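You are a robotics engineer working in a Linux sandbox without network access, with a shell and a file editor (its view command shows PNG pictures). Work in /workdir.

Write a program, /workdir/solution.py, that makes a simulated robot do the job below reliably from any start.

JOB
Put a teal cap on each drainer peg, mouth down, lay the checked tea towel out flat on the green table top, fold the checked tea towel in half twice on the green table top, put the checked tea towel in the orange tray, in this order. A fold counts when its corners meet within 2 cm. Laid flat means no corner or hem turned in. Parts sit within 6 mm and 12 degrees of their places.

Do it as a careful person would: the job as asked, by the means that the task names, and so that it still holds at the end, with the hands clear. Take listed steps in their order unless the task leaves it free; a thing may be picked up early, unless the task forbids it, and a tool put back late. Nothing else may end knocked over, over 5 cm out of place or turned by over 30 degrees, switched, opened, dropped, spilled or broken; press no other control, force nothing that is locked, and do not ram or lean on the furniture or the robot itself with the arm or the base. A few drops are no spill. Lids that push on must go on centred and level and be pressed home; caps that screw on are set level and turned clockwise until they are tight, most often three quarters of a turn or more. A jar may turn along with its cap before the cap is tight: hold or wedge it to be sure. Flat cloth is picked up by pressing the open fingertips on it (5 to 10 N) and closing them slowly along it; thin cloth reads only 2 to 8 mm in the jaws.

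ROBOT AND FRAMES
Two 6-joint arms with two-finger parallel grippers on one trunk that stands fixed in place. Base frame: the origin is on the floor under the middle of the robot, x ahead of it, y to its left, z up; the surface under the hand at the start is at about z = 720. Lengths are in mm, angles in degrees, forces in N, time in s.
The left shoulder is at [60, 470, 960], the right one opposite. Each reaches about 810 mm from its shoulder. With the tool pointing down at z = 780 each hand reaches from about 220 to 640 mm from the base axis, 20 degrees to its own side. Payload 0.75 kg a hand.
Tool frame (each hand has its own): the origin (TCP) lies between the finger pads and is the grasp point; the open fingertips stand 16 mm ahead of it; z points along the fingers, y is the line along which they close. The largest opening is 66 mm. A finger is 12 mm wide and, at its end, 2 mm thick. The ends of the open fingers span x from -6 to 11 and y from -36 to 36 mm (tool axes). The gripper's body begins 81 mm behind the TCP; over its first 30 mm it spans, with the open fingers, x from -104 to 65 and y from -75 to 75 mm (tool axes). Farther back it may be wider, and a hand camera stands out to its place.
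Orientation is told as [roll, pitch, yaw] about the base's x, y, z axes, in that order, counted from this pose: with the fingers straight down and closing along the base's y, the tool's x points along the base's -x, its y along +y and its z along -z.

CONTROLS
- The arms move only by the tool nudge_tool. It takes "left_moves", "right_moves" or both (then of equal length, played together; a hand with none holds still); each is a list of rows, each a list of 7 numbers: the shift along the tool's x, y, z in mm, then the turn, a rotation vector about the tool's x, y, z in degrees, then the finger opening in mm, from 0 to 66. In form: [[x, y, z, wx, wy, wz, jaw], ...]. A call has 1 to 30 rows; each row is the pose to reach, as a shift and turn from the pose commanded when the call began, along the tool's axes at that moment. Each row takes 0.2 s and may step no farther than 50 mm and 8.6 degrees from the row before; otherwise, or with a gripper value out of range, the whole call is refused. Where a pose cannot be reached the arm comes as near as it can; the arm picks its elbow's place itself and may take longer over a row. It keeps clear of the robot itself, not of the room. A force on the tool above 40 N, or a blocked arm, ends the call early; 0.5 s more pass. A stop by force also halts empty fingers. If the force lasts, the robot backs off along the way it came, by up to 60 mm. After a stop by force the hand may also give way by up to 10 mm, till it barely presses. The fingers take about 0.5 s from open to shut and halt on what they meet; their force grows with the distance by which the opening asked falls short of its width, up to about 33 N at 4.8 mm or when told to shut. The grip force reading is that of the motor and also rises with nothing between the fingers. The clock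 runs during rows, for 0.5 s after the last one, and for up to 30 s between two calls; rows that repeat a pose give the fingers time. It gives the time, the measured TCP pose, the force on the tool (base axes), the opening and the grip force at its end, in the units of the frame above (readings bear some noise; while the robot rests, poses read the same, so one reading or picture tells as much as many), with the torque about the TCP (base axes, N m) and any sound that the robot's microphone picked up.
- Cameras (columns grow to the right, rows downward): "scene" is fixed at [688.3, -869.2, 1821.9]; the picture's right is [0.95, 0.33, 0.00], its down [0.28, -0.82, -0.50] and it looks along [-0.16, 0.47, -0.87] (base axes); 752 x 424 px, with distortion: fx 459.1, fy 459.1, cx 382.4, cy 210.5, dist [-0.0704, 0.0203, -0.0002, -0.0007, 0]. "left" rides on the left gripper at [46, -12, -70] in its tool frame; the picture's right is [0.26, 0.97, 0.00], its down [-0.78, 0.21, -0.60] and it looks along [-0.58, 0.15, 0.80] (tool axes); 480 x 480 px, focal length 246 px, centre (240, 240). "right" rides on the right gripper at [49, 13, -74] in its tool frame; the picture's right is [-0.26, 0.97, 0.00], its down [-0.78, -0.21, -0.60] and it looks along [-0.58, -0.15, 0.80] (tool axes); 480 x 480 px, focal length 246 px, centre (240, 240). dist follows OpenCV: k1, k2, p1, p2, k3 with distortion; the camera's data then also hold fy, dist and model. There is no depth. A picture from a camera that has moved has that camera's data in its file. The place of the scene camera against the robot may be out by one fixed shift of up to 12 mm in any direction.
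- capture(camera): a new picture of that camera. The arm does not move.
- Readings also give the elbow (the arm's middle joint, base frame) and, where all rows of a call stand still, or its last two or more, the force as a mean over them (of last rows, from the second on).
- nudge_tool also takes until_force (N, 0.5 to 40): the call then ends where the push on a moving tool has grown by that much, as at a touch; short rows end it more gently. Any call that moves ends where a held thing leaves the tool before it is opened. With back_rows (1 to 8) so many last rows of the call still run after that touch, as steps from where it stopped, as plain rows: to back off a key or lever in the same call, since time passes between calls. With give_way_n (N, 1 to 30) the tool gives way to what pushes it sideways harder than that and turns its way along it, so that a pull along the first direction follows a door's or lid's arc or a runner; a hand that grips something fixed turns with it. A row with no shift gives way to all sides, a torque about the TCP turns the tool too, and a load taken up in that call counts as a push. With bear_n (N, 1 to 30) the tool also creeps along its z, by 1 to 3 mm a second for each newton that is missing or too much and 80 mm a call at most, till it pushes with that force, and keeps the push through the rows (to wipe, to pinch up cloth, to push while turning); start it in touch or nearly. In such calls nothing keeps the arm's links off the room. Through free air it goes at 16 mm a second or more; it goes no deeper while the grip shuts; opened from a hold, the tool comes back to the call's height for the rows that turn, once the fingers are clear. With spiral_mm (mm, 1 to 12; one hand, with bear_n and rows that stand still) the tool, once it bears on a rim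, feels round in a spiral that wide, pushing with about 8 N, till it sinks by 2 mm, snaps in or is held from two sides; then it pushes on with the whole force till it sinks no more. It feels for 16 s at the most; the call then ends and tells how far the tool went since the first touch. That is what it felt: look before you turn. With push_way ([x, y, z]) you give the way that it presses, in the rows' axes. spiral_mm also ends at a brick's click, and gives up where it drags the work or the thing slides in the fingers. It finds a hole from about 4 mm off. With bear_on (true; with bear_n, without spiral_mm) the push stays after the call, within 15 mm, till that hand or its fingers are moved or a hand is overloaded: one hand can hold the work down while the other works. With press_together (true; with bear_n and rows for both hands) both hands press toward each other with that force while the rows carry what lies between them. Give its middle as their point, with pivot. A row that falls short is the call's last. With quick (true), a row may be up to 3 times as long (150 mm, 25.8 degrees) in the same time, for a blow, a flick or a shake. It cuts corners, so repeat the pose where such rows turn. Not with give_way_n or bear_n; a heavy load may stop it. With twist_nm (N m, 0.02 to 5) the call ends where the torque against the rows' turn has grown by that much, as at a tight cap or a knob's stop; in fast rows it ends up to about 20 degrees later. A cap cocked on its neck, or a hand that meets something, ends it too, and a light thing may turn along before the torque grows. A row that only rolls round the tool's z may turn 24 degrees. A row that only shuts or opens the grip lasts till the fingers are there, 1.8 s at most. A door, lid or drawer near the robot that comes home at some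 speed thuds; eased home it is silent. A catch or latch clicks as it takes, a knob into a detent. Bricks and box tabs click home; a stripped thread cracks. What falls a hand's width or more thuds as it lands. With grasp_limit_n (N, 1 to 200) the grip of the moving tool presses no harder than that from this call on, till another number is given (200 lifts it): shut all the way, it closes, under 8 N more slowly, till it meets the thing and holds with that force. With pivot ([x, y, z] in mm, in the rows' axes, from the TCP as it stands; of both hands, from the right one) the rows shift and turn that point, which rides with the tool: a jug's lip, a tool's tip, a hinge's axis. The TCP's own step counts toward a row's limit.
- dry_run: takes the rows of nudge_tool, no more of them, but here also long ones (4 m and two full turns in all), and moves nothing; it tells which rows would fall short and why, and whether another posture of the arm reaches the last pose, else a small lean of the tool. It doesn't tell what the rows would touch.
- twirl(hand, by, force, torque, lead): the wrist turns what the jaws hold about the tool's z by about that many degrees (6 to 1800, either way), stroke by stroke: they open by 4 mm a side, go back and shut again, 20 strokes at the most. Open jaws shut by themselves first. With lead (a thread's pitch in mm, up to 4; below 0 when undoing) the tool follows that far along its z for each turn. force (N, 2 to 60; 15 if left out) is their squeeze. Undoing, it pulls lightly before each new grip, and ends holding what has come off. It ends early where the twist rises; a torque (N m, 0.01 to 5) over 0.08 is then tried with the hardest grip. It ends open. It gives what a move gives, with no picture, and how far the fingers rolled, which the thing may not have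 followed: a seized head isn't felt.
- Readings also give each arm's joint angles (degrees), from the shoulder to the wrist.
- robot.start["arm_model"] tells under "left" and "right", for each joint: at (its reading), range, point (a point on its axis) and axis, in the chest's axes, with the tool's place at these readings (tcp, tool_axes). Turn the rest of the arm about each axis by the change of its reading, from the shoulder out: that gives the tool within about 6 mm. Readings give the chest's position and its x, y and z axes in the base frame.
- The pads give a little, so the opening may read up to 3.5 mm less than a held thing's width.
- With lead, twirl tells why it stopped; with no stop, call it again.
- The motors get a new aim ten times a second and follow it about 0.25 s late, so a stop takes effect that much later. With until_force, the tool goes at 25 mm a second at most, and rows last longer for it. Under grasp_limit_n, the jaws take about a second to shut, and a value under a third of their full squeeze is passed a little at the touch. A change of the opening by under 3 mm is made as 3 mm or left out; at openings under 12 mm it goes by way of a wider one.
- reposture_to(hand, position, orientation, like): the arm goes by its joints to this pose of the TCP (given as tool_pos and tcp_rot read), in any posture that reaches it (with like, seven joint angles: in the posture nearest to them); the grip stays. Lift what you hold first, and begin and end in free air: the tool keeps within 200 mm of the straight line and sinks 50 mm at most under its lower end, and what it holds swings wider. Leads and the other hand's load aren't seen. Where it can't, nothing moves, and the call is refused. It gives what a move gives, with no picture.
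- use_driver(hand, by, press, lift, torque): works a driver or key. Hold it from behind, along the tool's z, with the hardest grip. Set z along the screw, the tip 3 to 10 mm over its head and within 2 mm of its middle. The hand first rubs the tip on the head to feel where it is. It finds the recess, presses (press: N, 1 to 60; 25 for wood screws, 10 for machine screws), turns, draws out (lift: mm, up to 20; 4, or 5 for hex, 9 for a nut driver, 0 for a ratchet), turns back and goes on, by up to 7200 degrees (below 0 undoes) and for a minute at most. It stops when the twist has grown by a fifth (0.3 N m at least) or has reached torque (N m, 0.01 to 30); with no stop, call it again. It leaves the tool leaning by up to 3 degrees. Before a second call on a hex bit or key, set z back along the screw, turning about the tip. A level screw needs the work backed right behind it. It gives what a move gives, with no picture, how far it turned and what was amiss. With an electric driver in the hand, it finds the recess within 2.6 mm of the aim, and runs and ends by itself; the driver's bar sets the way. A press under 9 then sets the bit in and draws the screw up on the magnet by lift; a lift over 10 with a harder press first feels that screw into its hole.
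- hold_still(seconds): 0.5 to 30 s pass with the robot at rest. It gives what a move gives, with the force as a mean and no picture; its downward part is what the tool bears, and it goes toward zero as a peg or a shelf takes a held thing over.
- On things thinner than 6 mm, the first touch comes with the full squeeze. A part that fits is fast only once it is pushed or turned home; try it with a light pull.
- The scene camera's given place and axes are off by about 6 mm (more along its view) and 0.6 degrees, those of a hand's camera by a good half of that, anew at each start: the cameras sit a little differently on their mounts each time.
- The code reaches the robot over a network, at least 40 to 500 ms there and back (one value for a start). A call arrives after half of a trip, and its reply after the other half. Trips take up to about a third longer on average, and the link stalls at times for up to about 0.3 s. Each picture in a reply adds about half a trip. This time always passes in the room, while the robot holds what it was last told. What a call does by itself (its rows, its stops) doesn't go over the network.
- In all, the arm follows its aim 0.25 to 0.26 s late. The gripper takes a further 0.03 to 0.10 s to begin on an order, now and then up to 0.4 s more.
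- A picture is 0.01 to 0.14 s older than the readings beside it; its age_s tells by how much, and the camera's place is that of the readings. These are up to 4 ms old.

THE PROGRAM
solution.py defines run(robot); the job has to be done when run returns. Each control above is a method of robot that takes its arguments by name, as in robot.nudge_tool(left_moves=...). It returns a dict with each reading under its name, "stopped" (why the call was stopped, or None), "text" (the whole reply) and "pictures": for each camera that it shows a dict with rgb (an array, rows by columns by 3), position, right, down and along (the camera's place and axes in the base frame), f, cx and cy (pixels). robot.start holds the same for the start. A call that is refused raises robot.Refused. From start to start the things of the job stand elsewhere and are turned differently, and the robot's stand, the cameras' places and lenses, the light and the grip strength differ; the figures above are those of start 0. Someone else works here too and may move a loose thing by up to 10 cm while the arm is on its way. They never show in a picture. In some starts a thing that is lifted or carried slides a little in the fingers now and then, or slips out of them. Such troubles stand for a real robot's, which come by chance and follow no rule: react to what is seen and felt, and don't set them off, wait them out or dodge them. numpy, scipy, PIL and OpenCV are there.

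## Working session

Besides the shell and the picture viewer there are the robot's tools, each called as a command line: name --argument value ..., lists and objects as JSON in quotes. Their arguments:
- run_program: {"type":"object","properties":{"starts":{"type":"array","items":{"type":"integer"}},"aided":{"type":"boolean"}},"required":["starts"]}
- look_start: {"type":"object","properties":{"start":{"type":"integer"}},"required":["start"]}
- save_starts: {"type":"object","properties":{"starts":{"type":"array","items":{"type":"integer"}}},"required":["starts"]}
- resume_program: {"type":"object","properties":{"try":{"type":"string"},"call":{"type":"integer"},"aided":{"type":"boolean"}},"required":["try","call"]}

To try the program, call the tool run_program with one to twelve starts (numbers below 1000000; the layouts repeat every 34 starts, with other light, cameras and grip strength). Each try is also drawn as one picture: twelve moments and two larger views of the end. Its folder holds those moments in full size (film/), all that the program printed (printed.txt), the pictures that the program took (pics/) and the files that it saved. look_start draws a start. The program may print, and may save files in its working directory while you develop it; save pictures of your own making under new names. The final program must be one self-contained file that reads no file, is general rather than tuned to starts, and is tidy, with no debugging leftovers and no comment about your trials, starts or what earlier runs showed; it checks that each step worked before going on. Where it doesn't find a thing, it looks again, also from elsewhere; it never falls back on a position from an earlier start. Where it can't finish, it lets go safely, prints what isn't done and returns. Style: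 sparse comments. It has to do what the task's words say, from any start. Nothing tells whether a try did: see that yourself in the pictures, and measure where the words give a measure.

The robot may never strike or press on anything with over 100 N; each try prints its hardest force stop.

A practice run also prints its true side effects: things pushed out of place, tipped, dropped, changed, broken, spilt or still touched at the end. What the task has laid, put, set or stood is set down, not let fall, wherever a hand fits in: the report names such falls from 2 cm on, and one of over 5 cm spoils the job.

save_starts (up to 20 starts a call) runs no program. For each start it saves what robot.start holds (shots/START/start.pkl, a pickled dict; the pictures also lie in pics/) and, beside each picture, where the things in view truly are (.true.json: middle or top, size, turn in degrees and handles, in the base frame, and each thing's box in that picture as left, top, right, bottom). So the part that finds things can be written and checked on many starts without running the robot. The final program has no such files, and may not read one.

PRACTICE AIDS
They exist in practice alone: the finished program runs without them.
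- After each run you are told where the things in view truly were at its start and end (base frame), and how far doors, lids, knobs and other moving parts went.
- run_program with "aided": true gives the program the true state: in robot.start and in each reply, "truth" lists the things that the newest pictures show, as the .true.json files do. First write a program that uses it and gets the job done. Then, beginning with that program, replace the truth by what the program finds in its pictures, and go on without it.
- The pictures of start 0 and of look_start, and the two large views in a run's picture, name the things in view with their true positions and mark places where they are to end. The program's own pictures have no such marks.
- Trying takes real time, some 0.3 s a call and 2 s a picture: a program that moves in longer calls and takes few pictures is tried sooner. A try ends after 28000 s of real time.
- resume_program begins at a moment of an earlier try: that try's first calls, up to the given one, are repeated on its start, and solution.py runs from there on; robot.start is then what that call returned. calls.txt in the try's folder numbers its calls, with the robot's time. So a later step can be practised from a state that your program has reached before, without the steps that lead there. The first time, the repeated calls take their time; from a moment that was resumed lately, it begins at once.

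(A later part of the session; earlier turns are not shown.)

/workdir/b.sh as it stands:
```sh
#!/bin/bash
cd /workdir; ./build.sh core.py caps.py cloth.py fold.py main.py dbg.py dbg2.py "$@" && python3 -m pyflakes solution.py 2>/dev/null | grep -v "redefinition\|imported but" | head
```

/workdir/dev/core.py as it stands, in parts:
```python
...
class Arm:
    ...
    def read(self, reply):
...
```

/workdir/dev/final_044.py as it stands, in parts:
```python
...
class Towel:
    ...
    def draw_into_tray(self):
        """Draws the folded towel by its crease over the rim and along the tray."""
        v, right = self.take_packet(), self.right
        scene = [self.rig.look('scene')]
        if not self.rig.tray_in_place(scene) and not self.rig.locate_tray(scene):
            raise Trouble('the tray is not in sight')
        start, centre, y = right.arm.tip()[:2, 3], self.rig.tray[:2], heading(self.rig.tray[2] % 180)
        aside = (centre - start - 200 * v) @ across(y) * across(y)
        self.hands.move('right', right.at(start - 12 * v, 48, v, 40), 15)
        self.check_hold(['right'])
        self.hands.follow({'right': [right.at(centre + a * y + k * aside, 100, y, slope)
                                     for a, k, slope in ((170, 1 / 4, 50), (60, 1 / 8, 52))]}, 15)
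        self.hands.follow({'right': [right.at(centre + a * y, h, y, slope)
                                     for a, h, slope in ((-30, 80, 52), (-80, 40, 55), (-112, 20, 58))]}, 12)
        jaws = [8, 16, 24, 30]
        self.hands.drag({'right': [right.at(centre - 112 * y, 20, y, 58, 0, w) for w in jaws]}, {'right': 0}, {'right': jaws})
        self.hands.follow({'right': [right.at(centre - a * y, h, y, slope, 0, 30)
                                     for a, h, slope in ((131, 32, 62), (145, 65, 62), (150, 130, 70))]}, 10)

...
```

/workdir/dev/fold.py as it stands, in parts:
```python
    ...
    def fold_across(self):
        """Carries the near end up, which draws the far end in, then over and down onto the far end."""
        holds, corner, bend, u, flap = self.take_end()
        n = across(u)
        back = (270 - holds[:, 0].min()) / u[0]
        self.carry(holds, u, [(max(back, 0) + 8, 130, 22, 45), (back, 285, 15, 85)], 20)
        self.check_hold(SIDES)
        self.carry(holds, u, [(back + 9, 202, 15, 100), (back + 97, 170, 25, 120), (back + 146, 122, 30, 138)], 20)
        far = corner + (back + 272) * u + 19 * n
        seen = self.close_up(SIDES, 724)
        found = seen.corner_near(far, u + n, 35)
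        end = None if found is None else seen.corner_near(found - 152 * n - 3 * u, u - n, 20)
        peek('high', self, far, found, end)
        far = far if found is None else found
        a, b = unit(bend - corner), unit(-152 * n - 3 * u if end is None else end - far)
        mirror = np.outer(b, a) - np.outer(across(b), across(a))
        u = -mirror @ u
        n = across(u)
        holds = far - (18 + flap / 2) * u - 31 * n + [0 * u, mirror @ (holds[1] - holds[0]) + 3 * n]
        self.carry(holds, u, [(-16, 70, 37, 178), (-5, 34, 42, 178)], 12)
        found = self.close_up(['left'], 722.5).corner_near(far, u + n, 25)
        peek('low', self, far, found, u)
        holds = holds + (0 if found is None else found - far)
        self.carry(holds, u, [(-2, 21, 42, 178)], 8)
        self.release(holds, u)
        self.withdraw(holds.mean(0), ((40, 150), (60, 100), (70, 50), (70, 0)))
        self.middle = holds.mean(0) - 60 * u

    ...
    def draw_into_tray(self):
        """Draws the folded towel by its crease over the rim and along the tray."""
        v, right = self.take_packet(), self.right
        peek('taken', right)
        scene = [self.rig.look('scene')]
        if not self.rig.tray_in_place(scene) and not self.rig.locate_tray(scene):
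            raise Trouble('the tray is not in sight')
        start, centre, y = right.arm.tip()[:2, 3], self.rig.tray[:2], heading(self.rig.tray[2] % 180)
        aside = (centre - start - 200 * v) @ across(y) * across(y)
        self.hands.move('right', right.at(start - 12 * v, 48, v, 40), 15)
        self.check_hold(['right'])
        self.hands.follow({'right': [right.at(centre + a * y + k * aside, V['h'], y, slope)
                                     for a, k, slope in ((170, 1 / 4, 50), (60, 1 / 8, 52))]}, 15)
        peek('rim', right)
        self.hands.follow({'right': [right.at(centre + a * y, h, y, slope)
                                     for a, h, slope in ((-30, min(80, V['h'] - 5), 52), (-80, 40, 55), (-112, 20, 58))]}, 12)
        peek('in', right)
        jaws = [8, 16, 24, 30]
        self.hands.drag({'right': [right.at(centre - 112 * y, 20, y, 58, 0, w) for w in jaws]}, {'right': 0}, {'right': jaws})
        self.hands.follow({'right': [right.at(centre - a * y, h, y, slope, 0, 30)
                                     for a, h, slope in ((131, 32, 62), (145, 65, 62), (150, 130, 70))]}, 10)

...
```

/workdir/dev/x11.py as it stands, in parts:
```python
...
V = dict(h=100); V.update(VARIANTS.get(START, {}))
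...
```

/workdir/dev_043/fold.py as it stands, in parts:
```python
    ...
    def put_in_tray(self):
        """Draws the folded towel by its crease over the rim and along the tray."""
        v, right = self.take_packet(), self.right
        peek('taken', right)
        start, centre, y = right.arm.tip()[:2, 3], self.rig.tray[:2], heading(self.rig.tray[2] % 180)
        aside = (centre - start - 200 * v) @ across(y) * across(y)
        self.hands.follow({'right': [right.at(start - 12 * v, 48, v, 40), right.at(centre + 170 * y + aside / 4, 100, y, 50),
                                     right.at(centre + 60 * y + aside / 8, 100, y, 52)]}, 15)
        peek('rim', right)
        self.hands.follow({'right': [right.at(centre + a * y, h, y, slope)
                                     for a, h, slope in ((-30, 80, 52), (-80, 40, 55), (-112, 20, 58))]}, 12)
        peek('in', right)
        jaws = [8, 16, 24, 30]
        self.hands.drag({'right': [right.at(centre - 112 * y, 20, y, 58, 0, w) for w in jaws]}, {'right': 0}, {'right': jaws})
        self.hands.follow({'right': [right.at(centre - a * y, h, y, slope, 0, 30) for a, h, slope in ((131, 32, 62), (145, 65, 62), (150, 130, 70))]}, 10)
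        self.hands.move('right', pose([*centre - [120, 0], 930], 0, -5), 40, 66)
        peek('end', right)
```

```bash
cd /workdir; cat dev/x11.py dev/traces.py dev/dbg.py dev/dbg2.py; cat dev/variants.txt dev/resume.txt; ./show2.sh 045 "lifted\|low was\| down \|laid\|taken\|  rim\|  end\|TROUBLE\|MOVED" 62
```

```text
VARIANTS = eval(open('/workdir/dev/variants.txt').read())
V = dict(h=100); V.update(VARIANTS.get(START, {}))
SHOTS = []; S = {}
def shot(cam, at=None, r=80, v=None):
    v = v or S['rig'].look(cam); im = v.rgb
    if at is not None:
        u, w = np.clip(v.project(np.array(at, float)).astype(int), 0, im.shape[1::-1]); im = cv2.copyMakeBorder(im, 200, 200, 200, 200, 0)[w + 200 - r:w + 200 + r, u + 200 - r:u + 200 + r]
    SHOTS.append(cv2.resize(np.clip(im * (85 / v.felt_bright), 0, 255).astype(np.uint8), (240, 240), interpolation=cv2.INTER_CUBIC if at is not None else cv2.INTER_AREA))
    save('strip', np.hstack(SHOTS))
def tc():
    t = SPY[0].towel()
    return np.array(t['own_corners']) + [*S['rig'].board[:2] - SPY[0].board, -720] if t else np.zeros((4, 3))
def rel(P, o, u): return None if P is None else ri((np.array(P)[..., :2] - o[:2]) @ np.array([u, across(u)]).T)
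def near(): C = tc()[S['i'][:2]]; return [a + [round(z)] for a, z in zip(rel(C, S['o'], S['u']), C[:, 2])]
def stack(u): C = tc()[S['i']]; return [a + [round(z)] for a, z in zip(rel(C, C[3], u), C[:, 2])][:3]
def peek(tag, who, *a):
    if tag == 'force':
        who.force = np.array(a[0].get(who.side + '_mean force', a[0][who.side + '_ft_force']))
    elif tag == 'trouble':
        log('TROUBLE', SPY[0].n, ' | '.join(l.strip() for l in traceback.format_exc().split('\n') if l.strip().startswith('File') or not l.startswith(' '))[-330:].replace('File "solution.py", ', ''))
    elif tag == 'found':
        S['rig'] = who.rig; C = tc(); S['u'] = a[2]; S['i'] = np.argsort(C[:, :2] @ a[2]); S['o'] = C[S['i'][0]]; S['stage'] = 1
        log('FOUND', VARIANTS.get(START), 'theta', ri(bearing(a[2])), 'corner', rel(a[0], S['o'], a[2]), 'bend', rel(a[1], S['o'], a[2]), near())
    elif tag == 'scoop':
        T = who.arm.tip(); shot(who.side, apply(T, [0, who.arm.width / 2 * -np.sign(T[2, 1]), 0]), 90)
        log('  scoop floor', round(who.floor - 720, 1), 'miss', fmt(T[:3, 3] - a[0][:3, 3]), 'F', ri(who.arm.force), near() if S['stage'] == 1 else stack(S['u']))
    elif tag == 'lead':
        S.setdefault('L', []).append(ri(who.arm.tip()[:3, 3] - a[0][:3, 3]))
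        if len(S['L']) in (2, 3, 4, 6): shot('left', who.arm.tip()[:3, 3], 170)
        if len(S['L']) == 6: log('  lead', S.pop('L')[:3], near())
    elif tag in ('crease', 'raised', 'clamped'):
        shot(who.side, who.arm.tip()[:3, 3], 170); log(' ', tag, near(), who.arm.width)
    elif tag == 'lifted':
        shot('left', v=a[0]); T = who.arm.tip(); log(' ', tag, near(), 'flap', a[1] and round(a[1], 1), ri((tc()[S['i'][0]] + [0, 0, 720] - T[:3, 3]) @ T[:3, :3]), SPY[0].n)
    elif tag == 'high':
        true = tc()[S['i'][3]]; log('  high guess', rel(a[0], true, S['u']), 'found', rel(a[1], true, S['u']), 'end', rel(a[2], true, S['u']))
    elif tag == 'low':
        true = tc()[S['i'][3]]; S['u'] = a[2]; log('  low was', rel(a[0], true, S['u']), 'found', rel(a[1], true, S['u']), 'u', ri(bearing(a[2])))
    elif tag in ('down', 'open', 'laid'):
        if who.side == 'right': return
        shot('left'); T = who.arm.tip(); log(' ', tag, stack(S['u']), *(['tip', rel(T[:2, 3], tc()[S['i'][3]], S['u']), 'swing', ri(bearing(T[:2, 0]) - bearing(S['u']))] if tag == 'down' else []))
    elif tag == 'packet':
        S['stage'] = 2; S['u'] = a[1]; log('PACKET', ri(a[0]), ri(bearing(a[1])), stack(a[1]))
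    else:
        shot('right'); S['u'] = heading(90) if tag != 'taken' else S['u']; log(' ', tag, stack(S['u']), who.arm.width, ri(tc()[:, :2].mean(0) - S['rig'].tray[:2]), *a)
trace(Rig, 'locate_tray', lambda s, a, r: fmt(s.tray - s.table))
trace(Caps, 'take_stock', lambda s, a, r: (r[0], len(r[1]), truth_line('caps')) if len(r[0]) in (0, ) or len(r[0]) != len(r[1]) else None)
trace(Caps, 'pick', lambda s, a, r: None if r else (r, s.arm.width, truth_line('caps')))
def show_held(s, a, r):
    c = min((t for t in SPY[0].truth or [] if 'bottle' in t['name']), key=lambda t: norm(t['centre'] - s.arm.tip()[:3, 3]), default=None)
    s.heldlog = getattr(s, 'heldlog', []) + [(round(r[0, 3], 1), c and c['tilt'])]
    return None
trace(Caps, 'held', show_held)
def show_put(s, a, r):
    h, s.heldlog = getattr(s, 'heldlog', []), []
    return None if len(h) == 1 and abs(h[0][0]) < 3 and (h[0][1] or 0) < 3 and s.arm.width > 40 else str(h).replace('np.float64', '')
trace(Caps, 'put', show_put)
trace(Towel, 'inspect', snap_cloth)
trace(Cloth, 'change', lambda s, a, r: r if r > 100 else None)
trace(Towel, 'pinch', lambda s, a, r: [(s.hands[k].width, s.hands.pressed[k]) for k, T in a[0].items()])
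old_follow = Hands.follow
def new_follow(self, paths, step=30., jaws=None, settle=0.):
    n0 = SPY[0].n; old_follow(self, paths, step, jaws, settle)
    if step <= 8 and list(paths) == ['right'] and norm(self['right'].tip()[:2, 3] - self['right'].goal[:2, 3]) > 3:
        a = self['right']; log('      f', SPY[0].n, 'calls', SPY[0].n - n0, 'z', ri(a.goal[2, 3]), 'miss', fmt(a.tip()[:3, 3] - a.goal[:3, 3]), 'Fz', a.force[2])
Hands.follow = new_follow

FIRST = 1
trace(Towel, 'smooth', lambda s, a, r: (int(a[2]), ri(a[3])))
old_press = Hands.press
def new_press(self, goals, force):
    r = old_press(self, goals, force); self.pressed = {s: ri(self[s].tip()[:3, 3] - T[:3, 3]) + [round(self[s].force[2])] for s, T in goals.items()}; return r
Hands.press = new_press
LAST = 5

trace(Towel, 'folds', lambda s, a, r: str(r))
trace(Rig, 'tray_in_place', lambda s, a, r: None if r else 'TRAY MOVED')
trace(Rig, 'calibrate', lambda s, a, r: fmt(np.array(r) * 10))


# ---- development only
import os, pickle, time, sys, traceback
np.set_printoptions(precision=1, suppress=True, linewidth=200)
import re
START = int(re.search(r'start(\d+)', os.getcwd()).group(1)) if 'start' in os.getcwd() else -1
FIRST = 0
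def log(*a):
    with open('log.txt', 'a') as f: print(*a, file=f)
def load_rec(p):
    f = open(p, 'rb'); R = []
    while True:
        try: R.append(pickle.load(f))
        except EOFError: return R
class Spy:
    def __init__(s, robot):
        s.r = robot; s.start = robot.start; s.Refused = robot.Refused; s.n = 0; s.t = 0; s.old = []; s.jump = None; s.stage = FIRST
        if type(robot).__name__ == 'Fake':
            s.old = robot.old; s.start = s.old[0][2]
        elif 'arm_model' not in robot.start or robot.start.get('time_s', 0) > 0:
            base, s.stage = [l.split() for l in open('/workdir/dev/resume.txt') if l.split()[0].endswith('start%d' % START)][-1]
            s.old = load_rec('/workdir/runs/%s/rec.pkl' % base)[:20]; s.start = s.old[0][2]; s.jump = robot.start
        s.truth = s.start.get('truth')
        s.board = next((np.array(t['centre'][:2]) for t in s.truth or [] if t['name'] == 'draining board'), None)
        s.rec = open('rec.pkl', 'wb'); pickle.dump(('start', {}, s.start), s.rec)
    def __getattr__(s, name):
        def call(**kw):
            s.n += 1
            if s.n < len(s.old):
                assert s.old[s.n][0] == name and s.old[s.n][1].get('camera') == kw.get('camera'), ('replay differs', s.n, name, s.old[s.n][0])
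                q = s.old[s.n][2]
                if s.n == len(s.old) - 1: log('---- live from call', s.n + 1)
            else:
                q = getattr(s.r, name)(**kw)
            if name == 'capture' and q.get('truth'): s.truth = q['truth']
            s.t = q.get('time_s', s.t)
            if q.get('stopped') or 'short' in q['text'] or 'sound' in q['text']:
                log('   !!', s.n, name, [l[:150] for l in q['text'].split('\n') if not l.startswith(('left_', 'right_', 'chest', 'time_s')) and 'joints allow' not in l])
            pickle.dump((name, kw, q), s.rec); s.rec.flush()
            return q
        return call
    def towel(s):
        return next((t for t in s.truth or [] if 'towel' in t['name']), None)
def save(name, im):
    cv2.imwrite(name + '.jpg', np.ascontiguousarray(im[..., ::-1]), [cv2.IMWRITE_JPEG_QUALITY, 92])
def fmt(a): return np.round(np.array(a, float), 1).tolist()
class Lab:
    def __init__(s, robot):
        s.robot = Spy(robot); s.hands = Hands(s.robot); s.rig = Rig(s.robot, s.hands)
        T = {t['name']: t for t in s.robot.truth}
        s.rig.survey()
        s.off = np.r_[s.rig.board[:2] - T['draining board']['centre'][:2], 0] + [1, 0, 0]
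        s.k = 0
    def corners(s):
        return np.array(s.robot.towel()['own_corners']) + s.off
    def snap(s, cam, tag=''):
        v = s.rig.look(cam); s.k += 1
        im = np.clip(v.rgb * (100 / v.felt_bright), 0, 255).astype(np.uint8)
        save('p%02d_%s' % (s.k, tag), im); return v
    def state(s, side, tag=''):
        a = s.hands[side]; log('   ', tag, side, 'tip', fmt(a.tip()[:3, 3]), 'miss', fmt(a.tip()[:3, 3] - a.goal[:3, 3]), 'F', fmt(a.force), 'w', a.width)
def ortho(views, lo, hi, res=1., z=722.):
    xs, ys = np.arange(hi[0], lo[0], -res), np.arange(hi[1], lo[1], -res)
    P = at_height(np.stack(np.meshgrid(xs, ys, indexing='ij'), -1), z)
    out = np.zeros(P.shape, np.float32); best = np.zeros(P.shape[:2])
    for v in views:
        uv = v.project(P).astype(np.float32)
        d = P - v.T[:3, 3]
        q = v.sees(P) * v.f[0] / norm(d) * np.abs(unit(d)[..., 2]) ** 2
        im = cv2.remap(v.rgb, uv[..., 0], uv[..., 1], cv2.INTER_LINEAR) * (90 / v.felt_bright)
        out[q > best] = im[q > best]; best = np.maximum(q, best)
    return np.clip(out, 0, 255).astype(np.uint8)
def mark(im, lo, hi, res, pts, col=(255, 0, 0)):
    for p in pts:
        cv2.circle(im, (int((hi[1] - p[1]) / res), int((hi[0] - p[0]) / res)), 3, col, 1)
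    return im
def guarded(f):
    def run(robot):
        try: f(robot)
        except Exception: log(' | '.join(l.strip() for l in traceback.format_exc().split('\n') if l.strip() and '^^' not in l and '~~' not in l)[-330:])
    return run

SPY = []; LAST = 9
def ri(a): return np.round(np.array(a, float)).astype(int).tolist() if np.isfinite(np.array(a, float)).all() else str(np.round(a))
def truth_line(kind):
    s = SPY[0]
    if not s.truth: return ''
    if kind == 'caps':
        return [ri(t['centre']) + ([t['tilt']] if t.get('tilt') else []) for t in s.truth if 'bottle' in t['name']]
    t = s.towel()
    if not t: return 'no towel'
    C = np.array(t['own_corners']); d = lambda a, b: int(round(norm(C[a] - C[b])))
    P = [d(0, 3), d(1, 2), d(0, 1), d(3, 2), d(0, 2), d(1, 3)]
    if t['lies_open'] > .8: return 'flat %s top %d %s' % (ri(C.mean(0)[:2]), t['top_z'] - 720, P)
    if P[2] > 300:
        u = unit(C[1] + C[2] - C[0] - C[3])[:2]; M = np.array([u, across(u)])
        return 'strip %s %d top %d gaps %s %s len %d' % (ri(C.mean(0) - [0, 0, 720]), bearing(u), t['top_z'] - 720, ri(M @ (C[0] - C[3])[:2]), ri(M @ (C[1] - C[2])[:2]), P[2])
    return 'at %s %s open %.2f top %d max %d' % (ri(C.mean(0) - [0, 0, 720]), ri(C - C.mean(0)), t['lies_open'], t['top_z'] - 720, max(P))
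def trace(cls, name, show=lambda s, a, r: ''):
    f = getattr(cls, name)
    def g(self, *a, **k):
        r = f(self, *a, **k)
        msg = show(self, a, r)
        if msg is not None: log(SPY[0].n, name, msg)
        return r
    setattr(cls, name, g)
def show_inspect(s, a, r):
    return truth_line('towel')
old_cloth = Cloth.__init__
def new_cloth(self, views, rig, *a, **k):
    old_cloth(self, views, rig, *a, **k); self.views = views
Cloth.__init__ = new_cloth
def snap_cloth(s, a, r):
    lo, hi = np.array([200., -330]), np.array([740., 480])
    if r.points[:, 1].mean() < -250: lo[1], hi[1] = -700, 110
    save('c%03d' % SPY[0].n, ortho(r.views, lo, hi, 1.4))
    return show_inspect(s, a, r)
exec(open('/workdir/dev/traces.py').read())
real_run = run
@guarded
def run(robot):
    SPY.append(Spy(robot)); real_run(SPY[0]); log('END', SPY[0].t, truth_line('towel'))

old_steps = steps
def steps(hands, rig):
    all_ = old_steps(hands, rig); S['rig'] = rig
    return all_[:1] + all_[1 + FIRST:1 + LAST]
{200: {'h': 68}, 203: {'h': 68}, 204: {'h': 68}, 205: {'h': 68}, 208: {'h': 68}, 211: {'h': 68}}024_start31 3
033_start11 3
038_start11 3
200:  lifted [[2,-2,53],[14,-8,63]] flap 29.6 [27,10,-22] 125| low was [-6,-2] found [-3,-1] u -23| down [[-2,-13,29],[-20,-13,34],[-14,0,1]] tip [-35,-35] swing| laid [[2,-7,2],[-11,-2,4],[-14,0,1]]| taken [[-1,-3,5],[-12,0,4],[-14,0,1]] 3.2 [-130,585]| rim [[-7,2,5],[-11,0,4],[-15,0,1]] 3.2 [-72,252]| end [[-8,4,9],[-9,1,8],[-15,2,5]] 65.9 [-72,88] 1.03005303879|
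201:  lifted [[10,-1,57],[22,-5,65]] flap 23.3 [25,6,-23] 132| low was [-1,2] found [2,1] u -18| down [[-1,-15,35],[-22,-11,35],[-13,2,1]] tip [-28,-31] swing| laid [[3,-4,4],[-11,1,4],[-13,2,1]]| taken [[-1,1,3],[-11,1,4],[-12,1,1]] 3.1 [-80,545]| rim [[-7,5,6],[-11,1,4],[-13,2,1]] 3.1 [-79,235]| end [[-9,6,10],[-10,0,8],[-13,2,5]] 66.1 [-78,88] 1.049922082|
202:  lifted [[2,-2,55],[14,-6,64]] flap 31.3 [29,6,-22] 122| low was [-4,1] found [-4,0] u -23| down [[-2,-12,26],[-20,-12,30],[-14,-1,1]] tip [-38,-32] swin| laid [[2,-1,5],[-11,0,4],[-14,-1,1]]| taken [[-3,5,5],[-11,1,4],[-14,-2,1]] 8.8 [-131,593]| rim [[-5,8,5],[-10,1,4],[-13,-2,1]] 8.8 [-75,237]| end [[-12,13,9],[-10,4,7],[-15,-1,5]] 66 [-78,89] 1.042478880|
203:  lifted [[9,-3,53],[20,-7,65]] flap 27.4 [23,7,-19] 124| low was [-5,-6] found [-7,2] u -20| down [[-1,-16,29],[-22,-14,34],[-14,-1,1]] tip [-38,-30] swin| laid [[-2,-6,3],[-19,-3,5],[-14,-1,1]]| taken [[-2,-2,3],[-17,0,5],[-13,0,1]] 6.8 [-135,586]| rim [[-2,1,3],[-16,0,5],[-13,1,1]] 6.8 [-61,251]| end [[-9,7,10],[-9,-2,8],[-12,1,5]] 65.9 [-68,93] 1.020579872|
204:  lifted [[1,-7,54],[14,-11,62]] flap 29.7 [32,6,-18] 133| low was [1,-6] found [0,-1] u -19| down [[-5,-14,24],[-20,-18,30],[-13,-1,1]] tip [-32,-35] swin| laid [[2,-10,2],[-12,-7,4],[-13,-1,1]]| taken [[1,-8,4],[-12,-7,4],[-14,-1,1]] 3.2 [-130,603]| rim [[-4,-5,4],[-12,-8,4],[-13,-2,1]] 3.2 [-82,266]| end [[-6,-3,10],[-7,-10,8],[-9,-2,5]] 65.9 [-79,101] 1.048876|
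205:  lifted [[6,-4,59],[19,-7,66]] flap 28.9 [28,2,-22] 138| low was [0,-6] found [-3,5] u -20| down [[-4,-12,27],[-22,-13,33],[-14,-1,1]] tip [-35,-28] swin| laid [[-2,-3,3],[-20,-1,5],[-14,-1,1]]| taken [[-1,-1,3],[-19,0,5],[-14,0,1]] 8.6 [-85,540]| rim [[0,-2,2],[-19,-1,4],[-14,-1,1]] 8.6 [-84,246]| end [[-2,2,8],[-8,-3,7],[-17,0,5]] 66.1 [-85,87] 1.0408180003|
206:  lifted [[4,-4,55],[18,-8,65]] flap 26.6 [28,8,-19] 149| low was [0,-1] found [-1,-2] u -17| down [[-5,-13,22],[-25,-15,28],[-12,-1,1]] tip [-34,-32] swin| laid [[-1,-8,3],[-17,-6,5],[-13,-3,1]]| taken [[-1,-5,5],[-16,-3,5],[-12,-1,1]] 2.3 [-83,552]| rim [[-5,-3,4],[-16,-4,4],[-13,-2,1]] 2.3 [-78,253]| end [[-8,1,9],[-12,-5,8],[-12,0,5]] 65.8 [-77,107] 0.95851217|
207:  lifted [[10,-3,61],[24,-6,67]] flap 18.7 [18,4,-27] 131| low was [-7,-1] found [-6,2] u -18| down [[-7,-14,36],[-27,-10,35],[-12,2,1]] tip [-34,-30] swing| laid [[-2,-4,3],[-19,2,3],[-12,2,1]]| taken [[-3,-3,3],[-18,3,3],[-13,1,1]] 2.8 [-81,536]| rim [[-7,0,6],[-19,2,3],[-13,2,1]] 2.8 [-72,247]| end [[-12,6,10],[-16,1,8],[-14,2,5]] 66 [-73,101] 1.063762747|
208:  lifted [[5,-2,61],[18,-7,67]] flap 27.6 [32,4,-27] 149| low was [1,-3] found [2,-2] u -22| down [[-1,-13,36],[-18,-12,34],[-13,0,1]] tip [-29,-35] swing| laid [[-1,2,5],[-18,1,5],[-13,0,1]]| taken [[-1,4,3],[-18,3,3],[-13,0,1]] 8.8 [-83,547]| rim [[1,6,3],[-17,4,4],[-13,1,1]] 6.4 [-77,247]| end [[4,9,6],[-2,4,6],[-17,3,5]] 66 [-75,95] 1.05724225606255|
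209:  lifted [[3,0,52],[15,-4,64]] flap 29.7 [26,9,-20] 126| low was [-4,3] found [-5,1] u -21| down [[-6,-11,21],[-21,-11,30],[-13,-1,1]] tip [-38,-31] swin| laid [[1,-2,5],[-12,0,4],[-13,-1,1]]| taken [[-1,2,4],[-10,2,4],[-12,0,1]] 3.6 [-136,594]| rim [[-6,5,5],[-11,0,4],[-12,-1,1]] 3.6 [-80,244]| end [[-10,10,9],[-12,5,8],[-9,0,5]] 66 [-91,92] 1.04186373950|
210:  lifted [[5,-7,55],[18,-11,61]] flap 29.6 [27,5,-21] 124| low was [-5,-1] found [-3,2] u -20| down [[-2,-15,26],[-22,-14,27],[-13,1,1]] tip [-37,-30] swing| laid [[-3,-4,3],[-20,-4,4],[-13,1,1]]| taken [[-3,-2,3],[-20,-4,5],[-13,-1,1]] 3.6 [-130,583]| rim [[-6,0,3],[-23,-2,4],[-13,0,1]] 3.6 [-75,234]| end [[-7,1,7],[-23,-3,8],[-13,0,5]] 66 [-83,79] 1.02826913087|
211:  lifted [[5,-1,52],[17,-5,65]] flap 29.9 [26,10,-19] 147| low was [-6,-1] found [-7,0] u -19| down [[1,-19,28],[-20,-14,32],[-13,0,1]] tip [-40,-33] swing | laid [[1,-5,3],[-12,-2,4],[-12,-1,1]]| taken [[0,-2,4],[-11,-1,4],[-12,-1,1]] 3 [-80,536]| rim [[-5,2,5],[-10,-1,4],[-12,0,1]] 3 [-74,248]| end [[-9,6,10],[-10,0,8],[-14,2,5]] 66 [-71,90] 1.05687317166|
```

```bash
cd /workdir; python3 - <<'E'
p='dev/fold.py'; s=open(p).read()
s=s.replace("far - (18 + flap / 2) * u - 31 * n","far - (8 + .75 * flap) * u - 32 * n")
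s=s.replace("""k * aside, V['h'], y, slope)""","k * aside, 100, y, slope)").replace("(-30, min(80, V['h'] - 5), 52)","(-30, 80, 52)")
s=s.replace("[(back + 9, 202, 15, 100), (back + 97, 170, 25, 120), (back + 146, 122, 30, 138)], 20)","[(back + 9, 202, 15, 100), (back + 97, 170, 25, 120), (back + 146, 122, 30, 138)], 20)")
open(p,'w').write(s)
E
echo "{}" > dev/variants.txt; grep -n "V\[" dev/{core,caps,cloth,fold,main}.py; ./b.sh x11.py
```

```text
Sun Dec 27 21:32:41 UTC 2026
```

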